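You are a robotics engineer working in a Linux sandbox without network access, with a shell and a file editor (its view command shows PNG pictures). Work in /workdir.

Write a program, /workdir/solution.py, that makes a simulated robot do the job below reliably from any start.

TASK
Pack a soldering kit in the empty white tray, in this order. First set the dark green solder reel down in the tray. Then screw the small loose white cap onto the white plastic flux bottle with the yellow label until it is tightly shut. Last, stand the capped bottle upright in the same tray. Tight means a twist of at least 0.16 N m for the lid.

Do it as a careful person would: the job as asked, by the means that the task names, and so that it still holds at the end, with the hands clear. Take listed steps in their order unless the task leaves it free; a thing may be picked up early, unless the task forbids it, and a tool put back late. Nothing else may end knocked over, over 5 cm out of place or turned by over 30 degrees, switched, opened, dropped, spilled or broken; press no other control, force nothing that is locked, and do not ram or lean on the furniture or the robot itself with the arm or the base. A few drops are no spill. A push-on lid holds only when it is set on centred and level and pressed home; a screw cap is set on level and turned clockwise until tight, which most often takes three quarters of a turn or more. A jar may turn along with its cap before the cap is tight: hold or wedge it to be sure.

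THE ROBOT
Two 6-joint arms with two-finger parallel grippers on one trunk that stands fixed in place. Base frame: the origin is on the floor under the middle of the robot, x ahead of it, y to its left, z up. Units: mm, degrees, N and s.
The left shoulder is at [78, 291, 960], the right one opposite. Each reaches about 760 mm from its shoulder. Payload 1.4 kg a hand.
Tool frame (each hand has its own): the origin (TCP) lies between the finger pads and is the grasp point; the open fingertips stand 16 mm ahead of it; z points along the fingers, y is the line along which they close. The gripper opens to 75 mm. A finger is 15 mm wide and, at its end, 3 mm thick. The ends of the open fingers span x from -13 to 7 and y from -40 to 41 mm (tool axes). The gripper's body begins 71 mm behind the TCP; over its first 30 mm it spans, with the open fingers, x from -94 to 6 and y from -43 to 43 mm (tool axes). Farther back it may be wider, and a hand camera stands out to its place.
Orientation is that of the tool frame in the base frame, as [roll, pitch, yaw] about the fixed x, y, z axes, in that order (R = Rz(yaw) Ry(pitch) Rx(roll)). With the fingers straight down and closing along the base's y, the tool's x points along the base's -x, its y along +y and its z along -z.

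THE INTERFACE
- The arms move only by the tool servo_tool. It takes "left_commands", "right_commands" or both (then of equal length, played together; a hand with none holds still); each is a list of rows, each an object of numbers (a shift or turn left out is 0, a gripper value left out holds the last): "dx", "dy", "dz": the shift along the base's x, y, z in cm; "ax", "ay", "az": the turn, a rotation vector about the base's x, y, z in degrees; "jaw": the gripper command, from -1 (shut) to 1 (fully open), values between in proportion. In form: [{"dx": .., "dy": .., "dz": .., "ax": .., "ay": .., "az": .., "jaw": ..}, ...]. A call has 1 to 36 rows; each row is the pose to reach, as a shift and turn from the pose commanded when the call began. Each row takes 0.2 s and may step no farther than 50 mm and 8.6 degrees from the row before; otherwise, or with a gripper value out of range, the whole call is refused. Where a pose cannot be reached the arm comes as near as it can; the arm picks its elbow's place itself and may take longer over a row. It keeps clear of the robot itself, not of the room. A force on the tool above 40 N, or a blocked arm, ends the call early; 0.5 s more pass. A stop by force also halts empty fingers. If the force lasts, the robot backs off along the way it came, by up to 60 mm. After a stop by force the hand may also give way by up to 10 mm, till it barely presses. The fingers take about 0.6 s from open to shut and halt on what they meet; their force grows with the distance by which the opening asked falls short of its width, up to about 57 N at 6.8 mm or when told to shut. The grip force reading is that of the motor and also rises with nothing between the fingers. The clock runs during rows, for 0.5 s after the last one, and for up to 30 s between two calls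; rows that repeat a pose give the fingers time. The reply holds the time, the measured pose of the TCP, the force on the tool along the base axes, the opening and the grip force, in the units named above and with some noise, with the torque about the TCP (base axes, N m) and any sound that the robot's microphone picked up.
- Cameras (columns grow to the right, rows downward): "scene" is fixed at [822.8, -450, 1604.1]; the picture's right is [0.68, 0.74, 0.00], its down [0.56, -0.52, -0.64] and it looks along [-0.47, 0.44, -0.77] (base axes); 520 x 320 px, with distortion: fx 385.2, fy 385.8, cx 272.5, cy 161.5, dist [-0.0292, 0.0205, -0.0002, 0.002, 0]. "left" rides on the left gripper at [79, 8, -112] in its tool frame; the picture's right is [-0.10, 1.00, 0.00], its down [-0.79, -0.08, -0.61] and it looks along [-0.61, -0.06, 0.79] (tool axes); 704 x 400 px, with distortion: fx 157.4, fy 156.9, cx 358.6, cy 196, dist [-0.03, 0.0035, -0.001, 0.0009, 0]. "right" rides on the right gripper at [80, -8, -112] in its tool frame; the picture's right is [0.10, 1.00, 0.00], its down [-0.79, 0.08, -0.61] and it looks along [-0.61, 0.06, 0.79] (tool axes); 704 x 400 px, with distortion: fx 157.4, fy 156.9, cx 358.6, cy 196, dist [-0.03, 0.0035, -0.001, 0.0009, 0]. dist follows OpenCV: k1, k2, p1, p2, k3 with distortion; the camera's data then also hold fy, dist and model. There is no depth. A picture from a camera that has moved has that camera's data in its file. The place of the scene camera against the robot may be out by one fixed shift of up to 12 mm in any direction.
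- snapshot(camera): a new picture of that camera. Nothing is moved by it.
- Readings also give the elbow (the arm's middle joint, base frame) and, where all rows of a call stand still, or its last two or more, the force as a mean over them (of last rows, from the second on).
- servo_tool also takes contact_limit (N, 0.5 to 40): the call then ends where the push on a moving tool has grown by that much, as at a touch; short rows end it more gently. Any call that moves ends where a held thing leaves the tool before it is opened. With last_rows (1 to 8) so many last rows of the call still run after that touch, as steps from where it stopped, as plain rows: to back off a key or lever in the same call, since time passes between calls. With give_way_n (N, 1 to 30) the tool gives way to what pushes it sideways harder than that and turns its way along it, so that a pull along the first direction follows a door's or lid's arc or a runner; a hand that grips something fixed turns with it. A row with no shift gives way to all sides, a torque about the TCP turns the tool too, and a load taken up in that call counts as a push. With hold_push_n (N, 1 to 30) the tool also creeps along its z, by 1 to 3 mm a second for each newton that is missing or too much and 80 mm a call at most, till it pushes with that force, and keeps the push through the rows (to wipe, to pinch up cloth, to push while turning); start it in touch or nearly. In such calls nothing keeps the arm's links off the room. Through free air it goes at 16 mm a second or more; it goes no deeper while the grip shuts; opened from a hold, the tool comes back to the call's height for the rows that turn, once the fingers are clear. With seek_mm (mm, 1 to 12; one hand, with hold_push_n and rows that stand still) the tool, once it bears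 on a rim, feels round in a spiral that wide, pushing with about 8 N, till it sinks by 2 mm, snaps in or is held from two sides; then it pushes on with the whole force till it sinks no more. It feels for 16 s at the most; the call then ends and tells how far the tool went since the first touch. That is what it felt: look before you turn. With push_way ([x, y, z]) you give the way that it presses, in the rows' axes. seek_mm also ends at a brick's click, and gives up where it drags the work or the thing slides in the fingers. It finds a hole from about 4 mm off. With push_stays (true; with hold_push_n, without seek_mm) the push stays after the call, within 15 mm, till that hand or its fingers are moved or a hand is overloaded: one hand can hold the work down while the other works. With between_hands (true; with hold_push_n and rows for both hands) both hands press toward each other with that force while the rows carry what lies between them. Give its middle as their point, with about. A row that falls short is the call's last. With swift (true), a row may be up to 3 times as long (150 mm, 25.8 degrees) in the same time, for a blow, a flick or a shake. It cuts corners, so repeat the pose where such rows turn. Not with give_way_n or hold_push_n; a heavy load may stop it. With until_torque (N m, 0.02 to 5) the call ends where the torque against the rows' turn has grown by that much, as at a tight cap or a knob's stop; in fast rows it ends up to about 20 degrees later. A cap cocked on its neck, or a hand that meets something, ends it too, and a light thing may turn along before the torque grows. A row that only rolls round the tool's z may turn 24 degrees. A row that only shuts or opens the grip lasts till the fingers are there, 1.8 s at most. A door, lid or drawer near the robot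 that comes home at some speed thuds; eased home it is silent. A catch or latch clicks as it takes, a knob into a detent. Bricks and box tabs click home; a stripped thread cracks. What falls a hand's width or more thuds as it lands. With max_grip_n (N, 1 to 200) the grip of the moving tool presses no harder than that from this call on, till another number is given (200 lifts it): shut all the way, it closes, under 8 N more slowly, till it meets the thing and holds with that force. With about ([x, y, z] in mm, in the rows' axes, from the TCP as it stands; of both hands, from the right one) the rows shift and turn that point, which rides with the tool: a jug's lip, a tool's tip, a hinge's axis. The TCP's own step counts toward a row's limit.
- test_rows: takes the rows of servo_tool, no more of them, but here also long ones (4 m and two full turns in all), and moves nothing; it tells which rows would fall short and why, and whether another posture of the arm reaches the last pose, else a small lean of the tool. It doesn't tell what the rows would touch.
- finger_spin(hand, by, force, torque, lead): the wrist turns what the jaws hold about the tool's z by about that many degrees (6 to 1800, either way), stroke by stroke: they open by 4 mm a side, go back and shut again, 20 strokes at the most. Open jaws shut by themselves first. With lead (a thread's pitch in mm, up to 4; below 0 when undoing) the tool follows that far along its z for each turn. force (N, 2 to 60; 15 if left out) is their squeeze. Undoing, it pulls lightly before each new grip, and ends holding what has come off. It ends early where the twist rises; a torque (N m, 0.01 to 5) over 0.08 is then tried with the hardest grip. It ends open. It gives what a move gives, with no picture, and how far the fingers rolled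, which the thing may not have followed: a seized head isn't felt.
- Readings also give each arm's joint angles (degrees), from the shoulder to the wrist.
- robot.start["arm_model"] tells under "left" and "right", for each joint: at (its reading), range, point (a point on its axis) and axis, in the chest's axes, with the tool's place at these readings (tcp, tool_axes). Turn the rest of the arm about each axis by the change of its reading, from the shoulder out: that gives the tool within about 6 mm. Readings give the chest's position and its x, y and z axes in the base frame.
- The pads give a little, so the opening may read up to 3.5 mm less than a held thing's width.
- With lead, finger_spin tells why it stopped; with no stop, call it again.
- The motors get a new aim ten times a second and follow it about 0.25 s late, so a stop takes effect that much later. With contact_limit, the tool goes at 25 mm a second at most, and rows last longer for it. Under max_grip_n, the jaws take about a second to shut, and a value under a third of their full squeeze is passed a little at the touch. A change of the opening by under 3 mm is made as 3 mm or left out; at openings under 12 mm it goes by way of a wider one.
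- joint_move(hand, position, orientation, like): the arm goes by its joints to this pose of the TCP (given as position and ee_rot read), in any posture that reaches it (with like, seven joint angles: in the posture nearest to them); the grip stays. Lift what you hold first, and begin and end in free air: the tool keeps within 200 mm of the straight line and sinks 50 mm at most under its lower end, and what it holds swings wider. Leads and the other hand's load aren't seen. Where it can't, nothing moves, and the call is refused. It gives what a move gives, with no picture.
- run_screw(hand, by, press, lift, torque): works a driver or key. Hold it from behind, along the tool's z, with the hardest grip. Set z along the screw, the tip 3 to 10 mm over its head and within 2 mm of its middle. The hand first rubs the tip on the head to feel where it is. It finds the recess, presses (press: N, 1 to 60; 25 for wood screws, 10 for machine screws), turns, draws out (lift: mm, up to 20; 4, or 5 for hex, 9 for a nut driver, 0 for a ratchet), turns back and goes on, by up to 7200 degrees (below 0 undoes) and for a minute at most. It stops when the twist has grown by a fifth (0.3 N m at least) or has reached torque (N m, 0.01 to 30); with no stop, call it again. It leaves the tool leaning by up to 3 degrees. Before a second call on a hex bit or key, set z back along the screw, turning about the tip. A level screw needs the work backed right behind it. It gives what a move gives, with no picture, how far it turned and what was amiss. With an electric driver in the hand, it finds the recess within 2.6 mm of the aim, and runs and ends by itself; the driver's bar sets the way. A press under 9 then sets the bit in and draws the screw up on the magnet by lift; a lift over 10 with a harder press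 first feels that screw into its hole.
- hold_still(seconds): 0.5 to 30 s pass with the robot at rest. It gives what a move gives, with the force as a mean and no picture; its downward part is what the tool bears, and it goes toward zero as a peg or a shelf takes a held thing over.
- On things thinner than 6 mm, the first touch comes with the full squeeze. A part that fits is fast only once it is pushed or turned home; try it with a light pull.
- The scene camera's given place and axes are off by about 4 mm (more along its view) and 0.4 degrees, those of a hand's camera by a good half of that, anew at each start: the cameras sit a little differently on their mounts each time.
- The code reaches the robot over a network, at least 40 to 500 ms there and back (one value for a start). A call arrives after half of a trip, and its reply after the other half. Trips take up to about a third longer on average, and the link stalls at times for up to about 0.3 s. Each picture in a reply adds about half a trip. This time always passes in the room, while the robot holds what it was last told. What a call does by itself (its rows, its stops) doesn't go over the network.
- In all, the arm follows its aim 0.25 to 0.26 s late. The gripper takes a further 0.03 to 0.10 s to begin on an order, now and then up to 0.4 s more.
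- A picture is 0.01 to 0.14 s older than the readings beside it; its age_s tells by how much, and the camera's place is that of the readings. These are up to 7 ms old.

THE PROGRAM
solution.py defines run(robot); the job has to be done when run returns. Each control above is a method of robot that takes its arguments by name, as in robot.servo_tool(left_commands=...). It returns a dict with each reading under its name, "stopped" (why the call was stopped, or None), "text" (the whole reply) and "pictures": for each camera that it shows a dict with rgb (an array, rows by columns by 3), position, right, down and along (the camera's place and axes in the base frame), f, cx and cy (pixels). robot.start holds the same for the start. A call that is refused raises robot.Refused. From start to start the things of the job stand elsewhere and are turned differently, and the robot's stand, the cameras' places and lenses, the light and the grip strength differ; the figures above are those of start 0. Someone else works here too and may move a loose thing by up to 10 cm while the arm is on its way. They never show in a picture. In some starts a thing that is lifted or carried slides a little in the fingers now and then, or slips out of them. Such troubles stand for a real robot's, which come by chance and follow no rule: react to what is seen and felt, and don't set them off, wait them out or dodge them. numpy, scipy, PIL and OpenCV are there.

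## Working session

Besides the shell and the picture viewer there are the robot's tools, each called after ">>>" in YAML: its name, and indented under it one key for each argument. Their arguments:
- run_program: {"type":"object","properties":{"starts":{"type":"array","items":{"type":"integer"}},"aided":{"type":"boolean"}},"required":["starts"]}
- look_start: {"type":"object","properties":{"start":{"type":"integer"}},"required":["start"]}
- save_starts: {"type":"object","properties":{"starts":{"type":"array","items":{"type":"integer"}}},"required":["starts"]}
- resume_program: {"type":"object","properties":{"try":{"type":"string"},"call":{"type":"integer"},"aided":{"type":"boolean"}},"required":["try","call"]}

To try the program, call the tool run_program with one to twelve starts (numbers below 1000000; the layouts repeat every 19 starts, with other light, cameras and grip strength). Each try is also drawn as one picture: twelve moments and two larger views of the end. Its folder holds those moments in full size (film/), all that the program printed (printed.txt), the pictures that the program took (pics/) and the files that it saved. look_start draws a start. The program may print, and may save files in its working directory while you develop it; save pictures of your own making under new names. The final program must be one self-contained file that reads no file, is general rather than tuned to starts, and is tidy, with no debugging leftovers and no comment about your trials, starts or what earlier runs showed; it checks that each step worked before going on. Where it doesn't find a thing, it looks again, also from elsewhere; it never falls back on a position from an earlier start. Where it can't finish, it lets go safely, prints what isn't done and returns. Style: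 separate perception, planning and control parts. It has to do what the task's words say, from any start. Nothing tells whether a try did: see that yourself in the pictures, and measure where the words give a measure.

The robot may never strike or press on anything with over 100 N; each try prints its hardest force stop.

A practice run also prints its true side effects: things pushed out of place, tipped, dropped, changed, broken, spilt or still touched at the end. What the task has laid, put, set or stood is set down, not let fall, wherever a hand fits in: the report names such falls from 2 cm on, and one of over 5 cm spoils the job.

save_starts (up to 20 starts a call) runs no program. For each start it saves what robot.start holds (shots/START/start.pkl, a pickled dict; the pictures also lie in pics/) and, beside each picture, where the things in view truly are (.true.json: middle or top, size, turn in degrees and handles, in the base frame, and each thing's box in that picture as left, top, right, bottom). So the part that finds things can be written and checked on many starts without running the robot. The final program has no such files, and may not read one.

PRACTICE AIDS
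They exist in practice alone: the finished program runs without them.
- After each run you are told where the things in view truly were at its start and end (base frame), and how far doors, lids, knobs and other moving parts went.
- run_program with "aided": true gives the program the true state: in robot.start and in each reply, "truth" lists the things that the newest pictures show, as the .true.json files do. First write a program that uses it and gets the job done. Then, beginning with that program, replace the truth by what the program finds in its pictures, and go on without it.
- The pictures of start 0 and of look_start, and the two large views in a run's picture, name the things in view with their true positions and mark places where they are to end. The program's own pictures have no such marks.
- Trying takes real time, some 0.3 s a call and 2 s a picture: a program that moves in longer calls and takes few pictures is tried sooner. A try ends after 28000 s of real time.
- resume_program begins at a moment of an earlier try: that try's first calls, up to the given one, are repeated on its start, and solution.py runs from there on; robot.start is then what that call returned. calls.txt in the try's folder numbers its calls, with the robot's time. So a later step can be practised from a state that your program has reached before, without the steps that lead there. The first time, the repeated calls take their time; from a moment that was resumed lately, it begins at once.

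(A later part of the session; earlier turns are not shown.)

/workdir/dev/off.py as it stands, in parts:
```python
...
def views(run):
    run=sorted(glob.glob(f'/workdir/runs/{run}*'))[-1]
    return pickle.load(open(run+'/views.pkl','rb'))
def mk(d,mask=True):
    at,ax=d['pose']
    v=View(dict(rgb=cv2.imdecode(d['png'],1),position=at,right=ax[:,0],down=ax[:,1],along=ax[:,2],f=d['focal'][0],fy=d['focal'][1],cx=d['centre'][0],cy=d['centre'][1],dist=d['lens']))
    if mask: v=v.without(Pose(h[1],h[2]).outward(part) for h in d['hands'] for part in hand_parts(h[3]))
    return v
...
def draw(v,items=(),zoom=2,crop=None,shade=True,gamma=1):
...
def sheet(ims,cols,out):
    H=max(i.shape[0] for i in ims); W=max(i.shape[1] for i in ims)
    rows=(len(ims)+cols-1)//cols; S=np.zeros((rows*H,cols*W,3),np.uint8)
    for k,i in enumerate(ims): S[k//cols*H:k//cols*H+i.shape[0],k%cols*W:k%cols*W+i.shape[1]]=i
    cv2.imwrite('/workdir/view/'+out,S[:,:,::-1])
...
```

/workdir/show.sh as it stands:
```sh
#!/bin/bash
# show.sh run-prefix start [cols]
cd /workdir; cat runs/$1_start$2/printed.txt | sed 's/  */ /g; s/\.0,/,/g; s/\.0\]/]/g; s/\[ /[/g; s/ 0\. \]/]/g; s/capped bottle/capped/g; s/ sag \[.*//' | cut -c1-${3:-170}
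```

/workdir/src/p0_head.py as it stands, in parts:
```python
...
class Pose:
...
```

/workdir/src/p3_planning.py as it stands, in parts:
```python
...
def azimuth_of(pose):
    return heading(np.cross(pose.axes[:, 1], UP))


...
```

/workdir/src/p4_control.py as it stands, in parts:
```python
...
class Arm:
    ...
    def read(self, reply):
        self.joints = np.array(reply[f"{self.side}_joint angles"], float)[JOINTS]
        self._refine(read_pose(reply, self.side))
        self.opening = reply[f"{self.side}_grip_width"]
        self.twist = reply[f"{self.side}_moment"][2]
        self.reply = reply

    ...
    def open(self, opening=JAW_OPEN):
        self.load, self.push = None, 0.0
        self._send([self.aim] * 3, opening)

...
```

View /workdir/view/a.png

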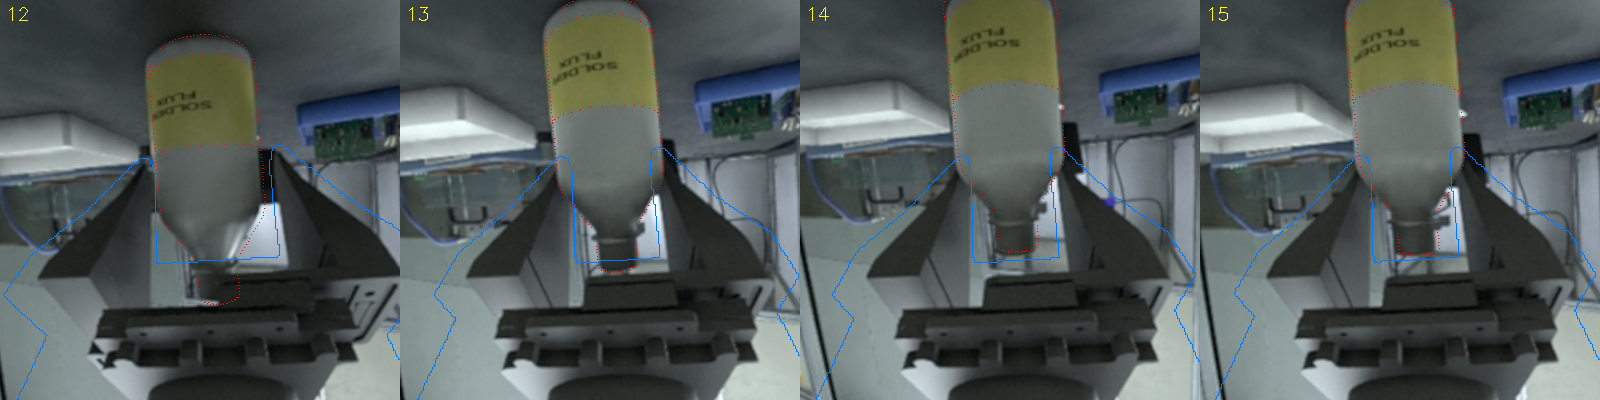

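```bash
cd /workdir && for s in 1 2 3 4 5 6; do echo "== $s"; ./show.sh 017 $s 140 | grep -E 'in hand|\* call|close_on|let_go' | awk '/close_on cap/{exit} {print}'; done; ./show.sh 017 4 200 | sed -n '36,60p'
```

```text
== 1
 29.8 * call 14 solder reel [406, -425, 772] tilt 0 yaw -174.0
 42.2 close_on reel [24]
 46.3 # call 26 in hand [2.9 -0.3 3.6] tilt 0 believed [2.3 0.1 2.9] z 751.0 w 61.3
 55.1 # call 30 in hand [2.9 -6. 2.5] tilt 3 believed [2.8 -3.4 4.4] z 798.0 w 61.3
 58.7 # call 33 in hand [3.2 -2.4 1.5] tilt 3 believed [2.4 -3.3 5.2] z 764.0 w 61.3
 64.2 let_go right [37]
== 2
 46.4 close_on reel [24]
 51.1 # call 26 in hand [7.2 2. 1.6] tilt 0 believed [2.8 -0.1 3.8] z 750.0 w 61.6
 56.2 # call 29 in hand [62.3 3.5 35.3] tilt 0 believed [2.7 -0.3 5.3] z 750.0 w 0.0
 87.2 close_on reel [47]
 90.5 # call 49 in hand [6.3 2.6 1.2] tilt 0 believed [3.6 0. 3.4] z 751.0 w 61.5
 99.8 # call 53 in hand [6.3 -0.2 0.7] tilt 0 believed [2.9 -0.5 4.7] z 799.0 w 61.5
 107.4 # call 58 in hand [7.5 2.9 1.6] tilt 0 believed [6.2 -0. 2.8] z 756.0 w 61.5
 110.5 let_go right [60]
== 3
 39.5 close_on reel [23]
 42.6 # call 25 in hand [12.9 4.9 -6.3] tilt 0 believed [3.2 -0. 2.4] z 752.0 w 61.6
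 47.6 # call 29 in hand [23.8 1.8 5.4] tilt 8 believed [7.1 -2.5 1.4] z 779.0 w 63.6
 48.9 # call 30 in hand [70. -13.9 28. ] tilt 0 believed [7.1 -2.5 1.4] z 750.0 w 0.0
 71.2 close_on reel [44]
 75.6 # call 46 in hand [10. 5. -1.5] tilt 0 believed [3.7 0. 3.3] z 750.0 w 61.6
 89.7 # call 56 in hand [7.4 5.6 -1.9] tilt 0 believed [4.4 -2.7 4.3] z 754.0 w 61.6
 90.9 let_go right [57]
 117.7 close_on bottle [74]
 121.4 # call 76 in hand [5.3 -2.1 -3.9] tilt 0 believed [3.2 -0. -0.9] z 753.0 w 53.9
 125.0 # call 79 in hand [4.1 -1.7 -4.3] tilt 4 believed [0.3 0.4 1.9] z 768.0 w 53.9
 133.0 let_go left [86]
 134.6 * call 87 flux bottle [471, 148, 814] tilt 0 yaw -90.0
== 4
 35.0 close_on reel [22]
 38.7 # call 24 in hand [9.9 -2.1 -2.3] tilt 0 believed [3.1 -0. 2.6] z 751.0 w 61.6
 47.6 # call 28 in hand [10.6 0.3 -1.4] tilt 1 believed [3.1 -1.9 2.3] z 796.0 w 61.6
 49.8 # call 30 in hand [8.6 2. -1.2] tilt 1 believed [3.2 -1.9 2. ] z 763.0 w 61.6
 54.9 let_go right [34]
== 5
 34.4 close_on reel [23]
 38.7 # call 25 in hand [7.6 -3.4 0.1] tilt 0 believed [2.1 0. 3.8] z 751.0 w 60.8
 46.4 # call 29 in hand [6.1 -0.7 0.2] tilt 0 believed [2.8 -1.6 5.7] z 802.0 w 60.8
 54.3 let_go right [36]
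== 6
 26.6 * call 14 solder reel [507, -329, 772] tilt 0 yaw 160.0
 46.9 close_on reel [30]
 50.0 # call 32 in hand [-5.4 0.2 12.4] tilt 0 believed [1.5 -0. 3.9] z 751.0 w 60.8
 55.9 # call 36 in hand [-5.5 5.8 9.8] tilt 0 believed [1.9 -0.3 4.7] z 801.0 w 60.8
 57.9 # call 38 in hand [-3.2 9.5 7.8] tilt 1 believed [1.4 -0.8 6. ] z 768.0 w 60.8
 62.4 let_go right [42]
 58.1 make_capping_room bottle [37]
 58.1 take_cap [37]
 58.1 take cap [37]
 58.1 travel right [270. -380. 1000.] [37]
 64.4 travel left [549.4 242.6 796. ] [39]
 70.6 look 17 left bottle[-1. 1.5] reel[-1.3 -1.3] cap[-0.8 0.9] 
While trying to screw the cap tightly onto the bottle: something is in the way of the left hand.
 76.3 recover [46]
 82.3 travel left [270. 380. 1000.] [50]
 87.7 look 18 scene tray[-3.7 -5.7] bottle[-3.2 -6.7] reel[-6.6 -8.] cap[-5.5 -7.8] 
 87.7 cap_bottle [52]
 87.7 make_capping_room bottle [52]
 87.7 take_cap [52]
 87.7 take cap [52]
 89.7 travel left [534.5 231.2 796. ] [53]
 95.6 look 19 left tray[-3.1 1.5] bottle[-4.2 1.3] cap[-3.8 -0.5] 
 101.2 look 20 left bottle[-5.2 0.1] cap[-4.5 -0.9] 
 103.3 ! call 62 ['stops so far: 1, the hardest at 40 N', 'stopped in row 2 (left hand): the force on the tool passed its limit at 40 N (the readings are from after the stop); the commanded pose is no
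While trying to screw the cap tightly onto the bottle: the left arm was stopped: stopped in row 2 (left hand): the force on the tool passed its limit at 40 N (the readings are from after the stop); th
 103.3 recover [62]
 104.9 ! call 63 ['stops so far: 1, the hardest at 40 N']
 106.1 ! call 64 ['stops so far: 1, the hardest at 40 N']
 107.4 ! call 65 ['stops so far: 1, the hardest at 40 N']
 108.5 ! call 66 ['stops so far: 1, the hardest at 40 N']
 108.5 travel left [270. 380. 1000.] [66]
```

```bash
cd /workdir && grep -n "" runs/017_start4/calls.txt | sed -n '39,48p;58,63p' | cut -c1-220; cat > /tmp/a.py <<'EOF'
exec(open('/workdir/dev/off.py').read())
V=views('017_start4')
ims=[]
for k in (17,20):
    d=V[k]; v=mk(d); h=d['hands'][0]; print(h[1],azimuth_of(Pose(h[1],h[2])),h[2][:,2]); ims.append(draw(v,[],1,gamma=.8))
ims.append(draw(mk(V[18]),[],1.25,gamma=.8,shade=False))
sheet(ims,2,'a.png')
EOF
python3 /tmp/a.py; ls runs/017_start4/film
```

```text
39:39 64.4 s servo_tool
40:40 70.6 s servo_tool
41:41 70.8 s snapshot
42:42 72.4 s servo_tool
43:43 73.5 s servo_tool
44:44 74.5 s servo_tool
45:45 75.4 s servo_tool
46:46 76.3 s servo_tool
47:47 78.7 s servo_tool
48:48 79.9 s servo_tool
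58:58 99.3 s servo_tool
59:59 100.2 s servo_tool
60:60 101.2 s servo_tool
61:61 101.4 s snapshot
62:62 103.3 s servo_tool
63:63 104.9 s servo_tool
[549.83 245.13 795.65] -46.51249861557296 [ 0.01  0.   -1.  ]
[534.18 238.23 785.  ] -8.342951584428691 [-0.01  0.   -1.  ]
00_0s.png
01_14s.png
02_28s.png
03_34s.png
04_48s.png
05_63s.png
06_76s.png
07_88s.png
08_96s.png
09_101s.png
10_114s.png
11_117s.png
```

View /workdir/view/a.png

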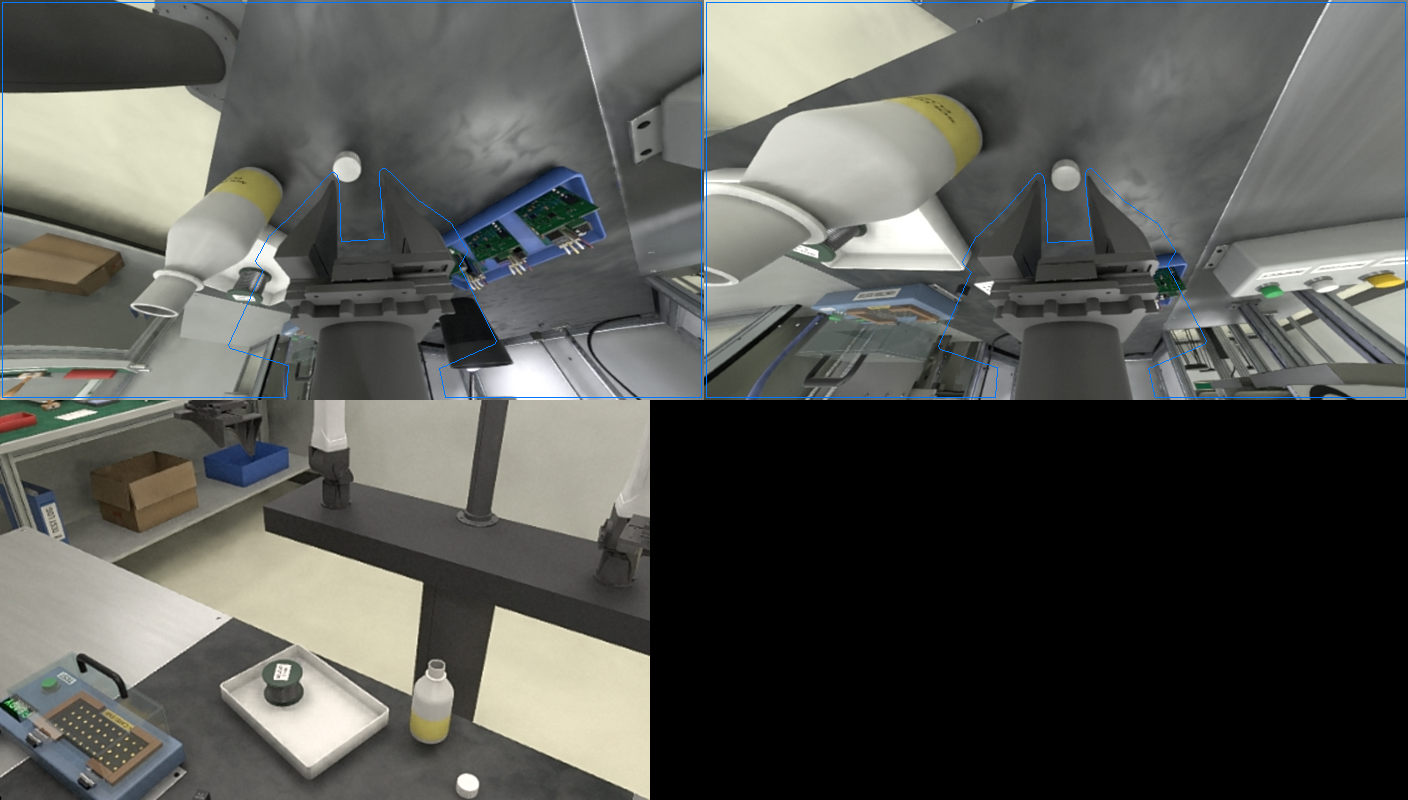

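```bash
cd /workdir && python3 -c "
import cv2,numpy as np
a=[cv2.imread('runs/017_start4/film/'+n) for n in ('06_76s.png','09_101s.png')]
print(a[0].shape)
cv2.imwrite('view/a.png',np.hstack(a))"
```

```text
(400, 640, 3)
```

View /workdir/view/a.png

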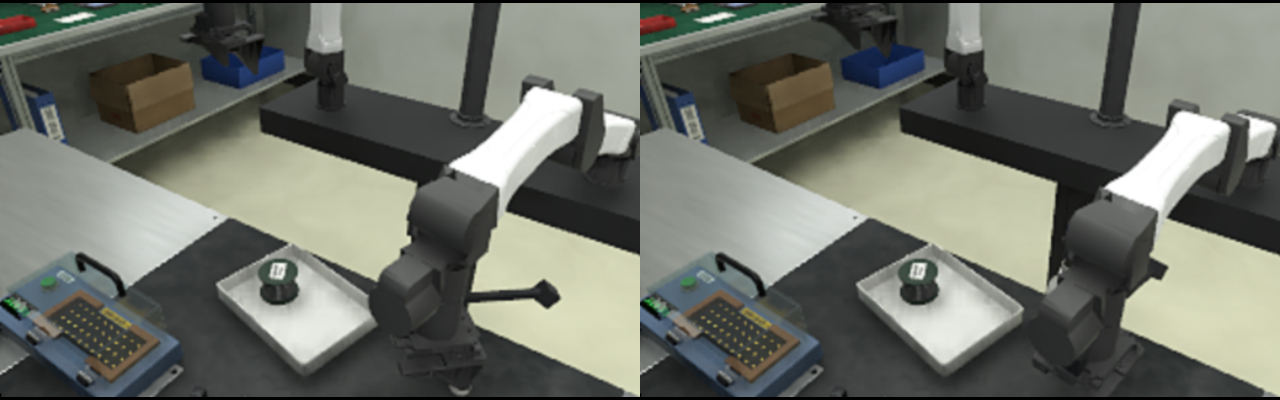

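```bash
cd /workdir; ls; wc -l src/*.py dev/*.py; cat src/p0_head.py
```

```text
build.sh
dev
old
pics
runs
shots
show.sh
solution.py
src
start0
view
xb.sh
   141 src/p0_head.py
   395 src/p1_perception.py
   253 src/p2_model.py
   204 src/p3_planning.py
   149 src/p4_control.py
   323 src/p5_task.py
    12 dev/an1.py
    46 dev/an2.py
    26 dev/an3.py
    15 dev/an4.py
    15 dev/an5.py
    17 dev/an6.py
    26 dev/common.py
    12 dev/crop.py
    22 dev/crops.py
     5 dev/ed.py
    30 dev/exp1.py
    59 dev/exp2.py
    20 dev/exp3.py
    25 dev/exp4.py
    26 dev/exp5.py
    20 dev/exp6.py
    23 dev/exp7.py
    18 dev/exp8.py
    63 dev/exp_base.py
    19 dev/geo.py
    28 dev/kin.py
    15 dev/lay.py
    64 dev/manh.py
    56 dev/off.py
    16 dev/overview.py
    17 dev/prof.py
    13 dev/reach.py
     5 dev/sum.py
    32 dev/t_perc.py
    87 dev/trace.py
    13 dev/x1.py
    17 dev/x2.py
     4 dev/x3.py
    17 dev/x_base.py
    12 dev/zoom.py
  2360 total
"""Packs a soldering kit: reel into the tray, cap onto the flux bottle, bottle into the tray.

Lengths are in mm, angles in degrees, forces in N, all in the robot's base frame.
"""
from copy import copy
from dataclasses import dataclass, field
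from itertools import chain, combinations, product

import cv2
import numpy as np
from scipy.ndimage import maximum_filter
from scipy.spatial import cKDTree
from scipy.spatial.transform import Rotation

# ======================================================================================
# The workplace and the parts of the kit
# ======================================================================================

BENCH_Z = 750.0
WORK_X = (270.0, 780.0)  # the part of the bench that the arms can serve
WORK_Y = (-600.0, 460.0)
EQUIPMENT_X, EQUIPMENT_Z = 620.0, 1000.0  # other equipment stands beyond this x, up to this height

TRAY_HALF = np.array([80.0, 110.0])
TRAY_WALL = TRAY_FLOOR = 4.0
TRAY_TAPER = 3.0  # by how much its foot stands in from its rim

# Round shapes, as (radius, height over the foot).
REEL_FOOT, REEL_COIL, REEL_TOP = ((32.0, 0.0), (32.0, 4.0)), ((26.0, 4.0), (26.0, 40.0)), ((32.0, 40.0), (32.0, 44.0))
CAP_SHAPE = ((14.0, 0.0), (14.0, 15.0), (13.4, 16.0))
BOTTLE_BODY = ((25.0, 0.0), (28.0, 5.0), (28.0, 78.5), (26.9, 84.0), (12.4, 106.0))
BOTTLE_COLLAR = ((14.4, 108.4), (14.4, 112.2))
BOTTLE_NECK = ((11.0, 112.2), (11.0, 128.0))
BOTTLE_MOUTH = (9.7, 128.0)
BOTTLE_LABEL = ((28.0, 9.8), (28.0, 49.0))
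CAP_SEAT = 117.0  # height of the cap's foot on the bottle, midway along the thread

JAW_OPEN = 75.0
FINGER_AHEAD = 16.0  # how far the fingertips stand ahead of the TCP
UP = np.array([0.0, 0.0, 1.0])


@dataclass(frozen=True)
class Kind:
    """A thing of the kit. Its place is always that of the middle of its foot."""
    name: str
    radius: float
    height: float
    grips: tuple = ()  # (tilt of the hand, height of the TCP over the foot), best first
    weight: float = 0.0
    squeeze: float = 60.0


TRAY = Kind("tray", float(np.hypot(*TRAY_HALF)), 30.0)
REEL = Kind("reel", 32.0, 44.0, ((45, 26), (30, 26), (55, 28), (10, 26)), 2.5)
CAP = Kind("cap", 14.0, 16.0, ((0, 20), (25, 20), (45, 20)), 0.0, 40.0)
BOTTLE = Kind("bottle", 28.0, 128.0, ((55, 65), (45, 69), (35, 72)), 0.4)
CAPPED = Kind("capped bottle", 28.0, CAP_SEAT + CAP.height, BOTTLE.grips, BOTTLE.weight)


class Setback(Exception):
    """A step has not worked out and has to be begun anew."""


def turn(vector):
    """Rotation matrix (or matrices) of a rotation vector."""
    return Rotation.from_rotvec(vector, degrees=True).as_matrix()


def turn_vector(matrix):
    return Rotation.from_matrix(matrix).as_rotvec(degrees=True)


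def unit(vectors):
    vectors = np.asarray(vectors, float)
    return vectors / np.maximum(np.linalg.norm(vectors, axis=-1, keepdims=True), 1e-9)


def level_distance(a, b):
    return float(np.hypot(a[0] - b[0], a[1] - b[1]))


def heading(vector):
    return float(np.degrees(np.arctan2(vector[1], vector[0])))


def rings(profile, count=48):
    """Points on the circles (radius, height) of a round thing that stands on the origin."""
    angles = np.arange(count) * 2 * np.pi / count
    return np.vstack([np.c_[r * np.cos(angles), r * np.sin(angles), np.full(count, z)] for r, z in profile])


def box(xs, ys, zs):
    return np.array(list(product(xs, ys, zs)), float)


@dataclass
class Pose:
    at: np.ndarray
    axes: np.ndarray = field(default_factory=lambda: np.eye(3))

    def outward(self, points):
        """Points given in this frame, in the parent frame."""
        return np.asarray(points, float) @ self.axes.T + self.at

    def inward(self, points):
        return (np.asarray(points, float) - self.at) @ self.axes

    def __mul__(self, other):
        return Pose(self.outward(other.at), self.axes @ other.axes)

    def inverse(self):
        return Pose(-self.at @ self.axes, self.axes.T)

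    def shifted(self, shift):
        return Pose(self.at + shift, self.axes)

    def turned(self, vector, about):
        rotation = turn(vector)
        return Pose(about + rotation @ (self.at - about), rotation @ self.axes)


def hand_parts(opening):
    """The gripper as convex bodies, by their corners in the tool's frame."""
    parts = [box((-94, 7), (-45, 45), (-60, -101)), box((-74, -14), (-30, 30), (-101, -180))]
    for side in (-1, 1):
        pad = side * opening / 2
        tip = box((-4, 7), (pad, pad + 3 * side), (FINGER_AHEAD,))
        knee = box((-45, 7), (pad, pad + 19 * side), (-32,))
        root = box((-94, 7), (pad, pad + 30 * side), (-52, -68))
        parts += [np.vstack([tip, knee]), np.vstack([knee, root])]
    return parts


def body(kind):
    """Points on the hull of a round thing, in its own frame."""
    if kind in (BOTTLE, CAPPED):
        return rings(BOTTLE_BODY + ((CAP.radius, kind.height),), 16)
    return rings(((kind.radius, 0.0), (kind.radius, kind.height)), 16)
```

```bash
cd /workdir; cat src/p1_perception.py
```

```text
# ======================================================================================
# Perception
# ======================================================================================


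class View:
    """A picture with the lens and the pose of its camera."""

    def __init__(self, picture):
        self.rgb = np.ascontiguousarray(picture["rgb"], np.uint8)
        axes = np.array([picture["right"], picture["down"], picture["along"]], float).T
        self.pose = Pose(np.array(picture["position"], float), Rotation.from_matrix(axes).as_matrix())
        self.focal = np.array([picture["f"], picture.get("fy", picture["f"])], float)
        self.centre = np.array([picture["cx"], picture["cy"]], float)
        self.lens = np.array(picture.get("dist", np.zeros(5)), float)
        self.clear = np.zeros(self.rgb.shape[:2], np.uint8)
        self.clear[2:-2, 2:-2] = 1
        self.colour = self._balanced_colour()

    def _balanced_colour(self):
        """Brightness, greenness and yellowness of each pixel, with the bench's colour cast taken out."""
        rgb = self.rgb.astype(np.float32)
        grid = bench_grid(12.0, BENCH_Z)
        bench = self.sample(rgb, self.project(grid))[self.sees(grid)]
        bench = bench[(bench.min(1) > 20) & (bench.max(1) < 245)]
        if len(bench) > 100:
            rgb = rgb / np.median(bench / bench.mean(1, keepdims=True), axis=0).astype(np.float32)
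        return rgb @ np.float32([[1 / 3, -0.5, 0.5], [1 / 3, 1.0, 0.5], [1 / 3, -0.5, -1.0]])

    def project(self, points):
        local = self.pose.inward(points)
        depth = np.maximum(local[..., 2], 1.0)
        x, y = np.clip(local[..., 0] / depth, -4, 4), np.clip(local[..., 1] / depth, -4, 4)
        k1, k2, p1, p2, k3 = self.lens
        r2 = x * x + y * y
        gain = 1 + r2 * (k1 + r2 * (k2 + r2 * k3))
        bent = np.stack([x * gain + 2 * p1 * x * y + p2 * (r2 + 2 * x * x),
                         y * gain + 2 * p2 * x * y + p1 * (r2 + 2 * y * y)], -1)
        return bent * self.focal + self.centre

    @staticmethod
    def sample(image, pixels, interpolation=cv2.INTER_LINEAR):
        flat = np.clip(pixels, -9, 9999).astype(np.float32).reshape(-1, 2)
        count = len(flat)
        flat = np.vstack([flat, np.zeros((1000 - count % 1000, 2), np.float32)]).reshape(-1, 1000, 2)
        values = cv2.remap(image, flat, None, interpolation)
        return values.reshape(-1, *image.shape[2:])[:count].reshape(pixels.shape[:-1] + image.shape[2:])

    def sees(self, points):
        ahead = unit(self.pose.inward(points))[..., 2] > 0.3
        return ahead & (self.sample(self.clear, self.project(points), cv2.INTER_NEAREST) > 0)

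    def colour_at(self, points):
        return self.sample(self.colour, self.project(points))

    def without(self, bodies):
        """The same view, less what lies behind the convex bodies around these sets of points."""
        view = copy(self)
        view.clear = self.clear.copy()
        for points in bodies:
            points = points[self.pose.inward(points)[:, 2] > 5.0]
            if len(points) > 2:
                hull = cv2.convexHull(np.int32(np.round(self.project(points))))
                cv2.fillConvexPoly(view.clear, hull, 0)
                cv2.polylines(view.clear, [hull], True, 0, 3)
        return view


def bench_grid(step, height):
    xs, ys = np.meshgrid(np.arange(*WORK_X, step), np.arange(*WORK_Y, step), indexing="ij")
    return np.stack([xs, ys, np.full(xs.shape, height)], -1)


# ---- The camera's true orientation, from the level and plumb edges of the room -------


def straight_edges(view):
    """The ends of the picture's straight edges as rays in the camera's frame, and their lengths in pixels."""
    zoom, border = 1.5, np.array([30, 15])
    lens = np.array([[view.focal[0], 0, view.centre[0]], [0, view.focal[1], view.centre[1]], [0, 0, 1]])
    ideal = lens.copy()
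    ideal[:2, 2] += border
    ideal[:2] *= zoom
    size = tuple(int(v) for v in (np.array(view.rgb.shape[1::-1]) + 2 * border) * zoom)
    maps = cv2.initUndistortRectifyMap(lens, view.lens, None, ideal, size, cv2.CV_32FC1)
    grey = np.uint8(255 * (cv2.cvtColor(view.rgb, cv2.COLOR_RGB2GRAY) / 255) ** 0.6)
    straight = cv2.remap(grey, *maps, cv2.INTER_CUBIC, borderMode=cv2.BORDER_REPLICATE)
    clear = cv2.remap(cv2.erode(view.clear, np.ones((5, 5), np.uint8)), *maps, cv2.INTER_NEAREST)
    found = cv2.createLineSegmentDetector(cv2.LSD_REFINE_STD, 0.6).detect(straight)[0]
    ends = np.zeros((0, 2, 2)) if found is None else found.reshape(-1, 2, 2)
    lengths = np.linalg.norm(ends[:, 0] - ends[:, 1], axis=1) / zoom
    keep = lengths > 12
    for share in (0.1, 0.5, 0.9):
        keep &= view.sample(clear, ends[:, 0] * share + ends[:, 1] * (1 - share), cv2.INTER_NEAREST) > 0
    rays = np.concatenate([ends[keep], np.ones((keep.sum(), 2, 1))], -1) @ np.linalg.inv(ideal).T
    return rays, lengths[keep]


def room_turn(view, span):
    """The turn, within span, that makes the camera see the room's edges along the base's axes.

    Returns its rotation vector and covariance, or None if the picture shows too few such edges.
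    """
    rays, lengths = straight_edges(view)
    if len(rays) < 12:
        return None

    def misses(vectors):
        """For each edge and axis, by how many pixels the edge's ends miss that direction."""
        directions = turn(vectors) @ view.pose.axes
        lines = np.cross(rays.mean(1)[:, None], directions[..., None, :, :])
        across = np.einsum("...nkj,nj->...nk", lines, rays[:, 0])
        return view.focal[0] * across / np.linalg.norm(lines[..., :2], axis=-1)

    steps = np.linspace(-span, span, 2 * int(np.ceil(span / 2)) + 1)
    trials = box(steps, steps, steps)
    slant = np.degrees(np.abs(misses(trials)).min(-1) / (lengths / 2))
    best = None
    for vector in trials[np.argsort(-np.exp(-(slant / 1.5) ** 2) @ lengths)[:4]]:
        for tolerance in (1.5, 1.0, 0.7, 0.5, 0.3, 0.3, 0.2, 0.2):
            table = misses(vector + np.vstack([np.zeros(3), 0.01 * np.eye(3)]))
            table = table[:, np.arange(len(rays)), np.abs(table[0]).argmin(1)]
            miss, slope = table[0], (table[1:] - table[0]).T / 0.01
            noise = np.hypot(0.12, np.radians(tolerance) * lengths / 2)
            weight = (noise * (1 + (miss / noise) ** 2)) ** -2
            spread = np.linalg.inv(slope.T @ (slope * weight[:, None]) + np.eye(3) / 25)
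            vector = vector - spread @ slope.T @ (weight * miss)
        support = np.exp(-(miss / noise / 1.5) ** 2) @ lengths
        if best is None or support > best[0]:
            best = support, vector, spread
    support, vector, spread = best
    if support < 700 or np.abs(vector).max() > span + 2:
        return None
    return vector, spread


# ---- Outlines of the things, and fitting them to a picture ---------------------------


def silhouette(view, points, behind=()):
    """Points and tangents along the outline of a convex body, less what other convex bodies cover."""
    pixels = view.project(points)
    order = cv2.convexHull(np.float32(pixels), returnPoints=False)[:, 0]
    order = np.append(order, order[0])
    run = np.append(0, np.cumsum(np.linalg.norm(np.diff(pixels[order], axis=0), axis=1)))
    stations = np.linspace(0, run[-1], int(np.clip(run[-1] / 2, 24, 160)), endpoint=False)
    side = np.clip(np.searchsorted(run, stations, "right") - 1, 0, len(order) - 2)
    share = (stations - run[side]) / np.maximum(run[side + 1] - run[side], 1e-9)
    along = points[order[side + 1]] - points[order[side]]
    return uncovered(view, (points[order[side]] + share[:, None] * along, unit(along)), behind)


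def circle(view, pose, radius, height):
    scale = np.linalg.norm(np.diff(view.project(pose.outward([[0, 0, height], [radius, 0, height]])), axis=0))
    local = rings([(radius, height)], int(np.clip(3 * scale, 24, 96)))
    return pose.outward(local), unit(np.cross(UP, local)) @ pose.axes.T


def uncovered(view, edge, bodies):
    points, tangents = edge
    keep = np.ones(len(points), bool)
    for body in bodies:
        hull = cv2.convexHull(np.float32(view.project(body)))
        keep &= np.array([cv2.pointPolygonTest(hull, pixel, True) < -1.0 for pixel in view.project(points).tolist()], bool)
    return points[keep], tangents[keep]


def facing(view, pose, edge, sign=1):
    """The part of a circle on a round thing that faces the camera, or with sign -1 faces away."""
    points, tangents = edge
    keep = sign * np.sum(np.cross(tangents, pose.axes[:, 2]) * unit(view.pose.at - points), 1) > 0.08
    return points[keep], tangents[keep]


def tray_edges(view, pose):
    rim, foot = (box(*np.outer(TRAY_HALF - inset, (-1, 1)), (z,)) for inset, z in ((0.0, TRAY.height), (TRAY_TAPER, 0.0)))
    points, tangents = silhouette(view, pose.outward(np.vstack([rim, foot])))
    keep = (np.max(TRAY_HALF - np.abs(pose.inward(points)[:, :2]), axis=1) > 18) & (np.abs(tangents[:, 2]) < 0.1)
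    return [(points[keep], tangents[keep])]


def reel_edges(view, pose):
    foot, coil, top = (pose.outward(rings(part)) for part in (REEL_FOOT, REEL_COIL, REEL_TOP))
    return [silhouette(view, top), silhouette(view, coil, (top,)), silhouette(view, foot, (top, coil))]


def cap_edges(view, pose):
    return [silhouette(view, pose.outward(rings(CAP_SHAPE))), facing(view, pose, circle(view, pose, *CAP_SHAPE[1]))]


def flask_edges(view, pose, top):
    """The bottle's body with its label, under the round shape top."""
    flask, collar, top = (pose.outward(rings(part)) for part in (BOTTLE_BODY, BOTTLE_COLLAR, top))
    label = [uncovered(view, facing(view, pose, circle(view, pose, *edge)), (top, collar)) for edge in BOTTLE_LABEL]
    return [silhouette(view, flask, (top, collar)), silhouette(view, top, (collar,))] + label


def bottle_edges(view, pose):
    return flask_edges(view, pose, BOTTLE_NECK) + [facing(view, pose, circle(view, pose, *BOTTLE_MOUTH))]


def capped_edges(view, pose):
    return flask_edges(view, pose, np.add(CAP_SHAPE, (0.0, CAP_SEAT)))


@dataclass
class Sighting:
    """A thing as one picture shows it. The pose is that of the middle of its foot."""
    pose: Pose
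    spread: np.ndarray  # covariance of its place
    support: float  # share of the visible outline that lies on edges of the picture
    visible: float  # share of the outline that is in sight


def edge_profiles(view, edges_of, pose, reach, turns):
    """Edge strength across each visible point of the outline, and how those points move with the pose."""
    points, tangents = (np.vstack(part) for part in zip(*edges_of(view, pose)))
    seen = view.sees(points)
    points, tangents = points[seen], tangents[seen]
    pixels = view.project(points)
    along = unit(view.project(points + 0.5 * tangents) - pixels)
    normals = np.c_[-along[:, 1], along[:, 0]]
    offsets = np.arange(-reach - 0.5, reach + 0.51, 0.25)
    lines = pixels[:, None] + offsets[:, None] * normals[:, None]
    colours = np.mean([view.sample(view.colour, lines + side * along[:, None], cv2.INTER_CUBIC)
                       for side in (-0.7, 0.0, 0.7)], axis=0)
    strength = np.linalg.norm((colours[:, 4:] - colours[:, :-4]) * [1.0, 1.5, 0.7], axis=-1)
    motions = list(np.eye(3)) + [np.radians(np.cross(axis, points - pose.at)) for axis in turns]
    slopes = np.stack([np.sum((view.project(points + 0.1 * m) - pixels) * normals, 1) / 0.1 for m in motions], 1)
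    return strength, offsets[2:-2], slopes, seen.mean() if len(seen) else 0.0


def fit_outline(view, edges_of, pose, doubt, height_doubt, turns=()):
    """Moves a thing, from a guess good to about doubt, till its outline lies on the picture's edges.

    Its height is trusted to height_doubt. It may also turn about the axes in turns.
    """
    guess = pose.at
    turns = np.reshape(turns, (-1, 3))

    def moved(step):
        return Pose(pose.at + step[:3], turn(step[3:] @ turns) @ pose.axes)

    ray = unit(pose.at - view.pose.at)
    scale = view.focal[0] / max(view.pose.inward(pose.at)[2], 40.0)
    reach = float(np.ceil(np.clip(1.5 * (doubt + height_doubt / 2) * scale, 3, 16)))
    strength, offsets, slopes, visible = edge_profiles(view, edges_of, pose, reach, turns)
    if len(strength) < 12:
        return None
    across = np.linspace(-doubt, doubt, 2 * int(np.clip(doubt * scale * 1.5, 3, 8)) + 1)
    deep = np.linspace(-2, 2, 7) * height_doubt / max(abs(ray[2]), 0.4)
    sideways = unit(np.cross(ray, [0.3, 0.9, 0.1]))
    trials = np.array(list(product(across, across, deep, *[(-3.0, 0.0, 3.0)] * len(turns))))
    trials[:, :3] = trials[:, :3] @ np.array([sideways, np.cross(ray, sideways), ray])
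    index = np.clip(np.rint((trials @ slopes.T - offsets[0]) / 0.25).astype(int), 0, len(offsets) - 1)
    pose = moved(trials[np.sqrt(strength)[np.arange(len(strength)), index].sum(1).argmax()])

    for reach, tolerance in ((2.5, 1.0), (1.5, 0.6), (1.5, 0.4), (1.5, 0.4)):
        strength, offsets, slopes, visible = edge_profiles(view, edges_of, pose, reach, turns)
        if len(strength) < 12:
            return None
        peak = strength.argmax(1)
        inner = np.clip(peak, 1, len(offsets) - 2)
        before, top, after = (strength[np.arange(len(peak)), inner + k] for k in (-1, 0, 1))
        shift = offsets[inner] + 0.125 * np.clip((before - after) / np.minimum(before - 2 * top + after, -1e-6), -2, 2)
        trust = (peak == inner) * np.clip((top - 2.0) / 6.0, 0, 1)
        prior = np.diag([0.2 / doubt ** 2] * 2 + [0.5 / height_doubt ** 2] + [1e-2] * len(turns))
        pull = prior[:, :3] @ (guess - pose.at)
        step = np.zeros(slopes.shape[1])
        for _ in range(5):
            weight = trust / (1 + ((shift - slopes @ step) / tolerance) ** 2)
            normal = slopes.T @ (slopes * weight[:, None])
            step = np.linalg.solve(normal + prior, slopes.T @ (weight * shift) + pull)
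        pose = moved(step)
    support = np.mean((trust > 0.3) & (np.abs(shift - slopes @ step) < 0.7))
    spread = np.linalg.inv(normal / max(weight.sum(), 1.0) + 1e-6 * np.eye(len(step)))[:3, :3] * (0.15 / max(support, 0.1) ** 2) ** 2
    return Sighting(pose, spread, float(support), float(visible))


# ---- Finding the things on the bench -------------------------------------------------


def peaks(score, grid, floor, count=4):
    """The best places of a score over the bench, best first."""
    rows, columns = np.nonzero((score == maximum_filter(score, 9)) & (score > floor))
    return [(rows[k], columns[k], np.append(grid[rows[k], columns[k], :2], BENCH_Z))
            for k in np.argsort(-score[rows, columns])[:count]]


class TopView:
    """A picture laid out flat, as it would be if all that it shows lay at one height."""

    def __init__(self, view, height, step):
        self.grid = bench_grid(step, height)
        self.seen = np.float32(view.sees(self.grid))
        self.bright, self.green, self.yellow = np.moveaxis(view.colour_at(self.grid), -1, 0)
        self.step = step

    def offsets(self, reach):
        line = np.arange(-int(reach / self.step), int(reach / self.step) + 1) * self.step
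        return np.meshgrid(line, line, indexing="ij")

    def mean(self, layer, window, least=0.5):
        """Mean of a layer over a window around each place; nan where too little of it is in sight."""
        window = np.float32(window / window.sum())
        total, seen = (cv2.filter2D(np.float32(image), -1, window, borderType=cv2.BORDER_CONSTANT)
                       for image in (layer * self.seen, self.seen))
        return np.where(seen > least, total / np.maximum(seen, least), np.nan)


def tray_guesses(view):
    """An evenly bright rectangle with darker bench along its sides."""
    top = TopView(view, BENCH_Z + TRAY.height / 2, 5.0)
    light = np.log(top.bright + 20) - 3 * (np.abs(top.yellow) + np.abs(top.green)) / (top.bright + 20)
    x, y = top.offsets(170)
    yaws, scores = np.arange(0, 180, 6), []
    for yaw in yaws:
        local = np.stack([x, y], -1) @ turn(yaw * UP)[:2, :2]
        outside = np.max(np.abs(local) - TRAY_HALF, axis=-1)
        border = (outside > 5) & (outside < 25)
        scores.append(top.mean(light, outside < -5) - top.mean(np.minimum(light, np.log(140)), border, 0.35))
    scores = np.nan_to_num(scores)
    return [Pose(at, turn(yaws[scores[:, i, j].argmax()] * UP)) for i, j, at in peaks(scores.max(0), top.grid, 0.2, 5)]


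def reel_guesses(view):
    """A green ring around a white label."""
    top = TopView(view, BENCH_Z + REEL.height, 3.0)
    radius = np.hypot(*top.offsets(40))
    rim = (radius > 21) & (radius < 29)
    green = top.mean(np.clip(top.green / (top.bright + 15), -0.1, 0.18), rim)
    label = top.mean(np.log(top.bright + 10), radius < 11) - top.mean(np.log(top.bright + 10), rim)
    return [Pose(at) for _, _, at in peaks(np.nan_to_num(np.maximum(green, 0) * np.clip(label, 0, 1.2)), top.grid, 0.025)]


def cap_guesses(view):
    """A small colourless disc that is brighter than what lies around it."""
    top = TopView(view, BENCH_Z + CAP.height, 2.5)
    x, y = top.offsets(24)
    radius = np.hypot(x, y)
    light = np.log(top.bright + 20)
    tint = (np.abs(top.yellow) + np.abs(top.green)) / (top.bright + 20)
    around = [top.mean(light, (radius > 17) & (radius < 23) & (x * dx + y * dy > 0.7 * radius), 0.3)
              for dx, dy in rings([(1, 0)], 8)[:, :2]]
    around = np.sort(np.nan_to_num(around, nan=9.0), axis=0)[:6].mean(0)
    score = top.mean(light - 2 * tint, radius < 11, 0.7) - around
    return [Pose(at) for _, _, at in peaks(np.nan_to_num(score), top.grid, 0.1, 8)]


def bottle_guesses(view):
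    """A yellow band with a colourless, light body over it."""
    grid = bench_grid(6.0, BENCH_Z)
    toward = unit((view.pose.at - grid) * [1, 1, 0])
    wall = np.stack([grid + BOTTLE.radius * toward @ turn(angle * UP) for angle in (-50, -20, 20, 50)])

    def band(heights):
        points = np.concatenate([wall + height * UP for height in heights])
        bright, green, yellow = np.moveaxis(view.colour_at(points), -1, 0)
        seen = view.sees(points)
        tint = np.clip((yellow - np.abs(green - yellow / 3)) / (bright + 15), 0, 0.5)
        return [(layer * seen).sum(0) / np.maximum(seen.sum(0), len(points) / 2) for layer in (tint, bright)]

    (label, label_bright), (body, body_bright) = band((14, 25, 36)), band((54, 66, 78))
    score = (label - body) * np.clip(body_bright / (label_bright + 1), 0, 1)
    return [Pose(at) for _, _, at in peaks(score, grid, 0.12)]


def front_edge(view):
    """The x at which the dark bench begins, seen from its far side; None if that edge doesn't show."""
    top = TopView(view, BENCH_Z, 4.0)
    light = np.where(top.seen > 0, np.log(top.bright + 20), np.nan)[:, np.abs(top.grid[0, :, 1]) < 300]
    falls = np.mean(np.nan_to_num(light[:-4] - light[4:]) > 0.3, axis=1)
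    rows = np.nonzero(falls > max(0.25, 0.8 * falls.max()))[0]
    return float(top.grid[rows[:4] + 2, 0, 0].mean()) if len(rows) else None


EDGES = {TRAY: tray_edges, REEL: reel_edges, CAP: cap_edges, BOTTLE: bottle_edges, CAPPED: capped_edges}
GUESSES = {TRAY: tray_guesses, REEL: reel_guesses, CAP: cap_guesses, BOTTLE: bottle_guesses, CAPPED: bottle_guesses}
SUPPORT = {TRAY: 0.7, REEL: 0.45, CAP: 0.72, BOTTLE: 0.55, CAPPED: 0.5}


def sight(view, kind, pose, doubt, height_doubt, turns=()):
    """The thing as the view shows it near a pose; None if it isn't there."""
    sighting = fit_outline(view, EDGES[kind], pose, doubt, height_doubt, [UP] if kind is TRAY else turns)
    if sighting and sighting.support > SUPPORT[kind] and sighting.visible > 0.35:
        return sighting
    return None


def search(view, kind, height_doubt):
    """All that the view shows of this kind, the clearest first."""
    found = [sight(view, kind, guess, 10.0 if kind is TRAY else 6.0, height_doubt) for guess in GUESSES[kind](view)]
    return sorted((s for s in found if s and s.visible > 0.6), key=lambda s: -s.support * s.visible)
```

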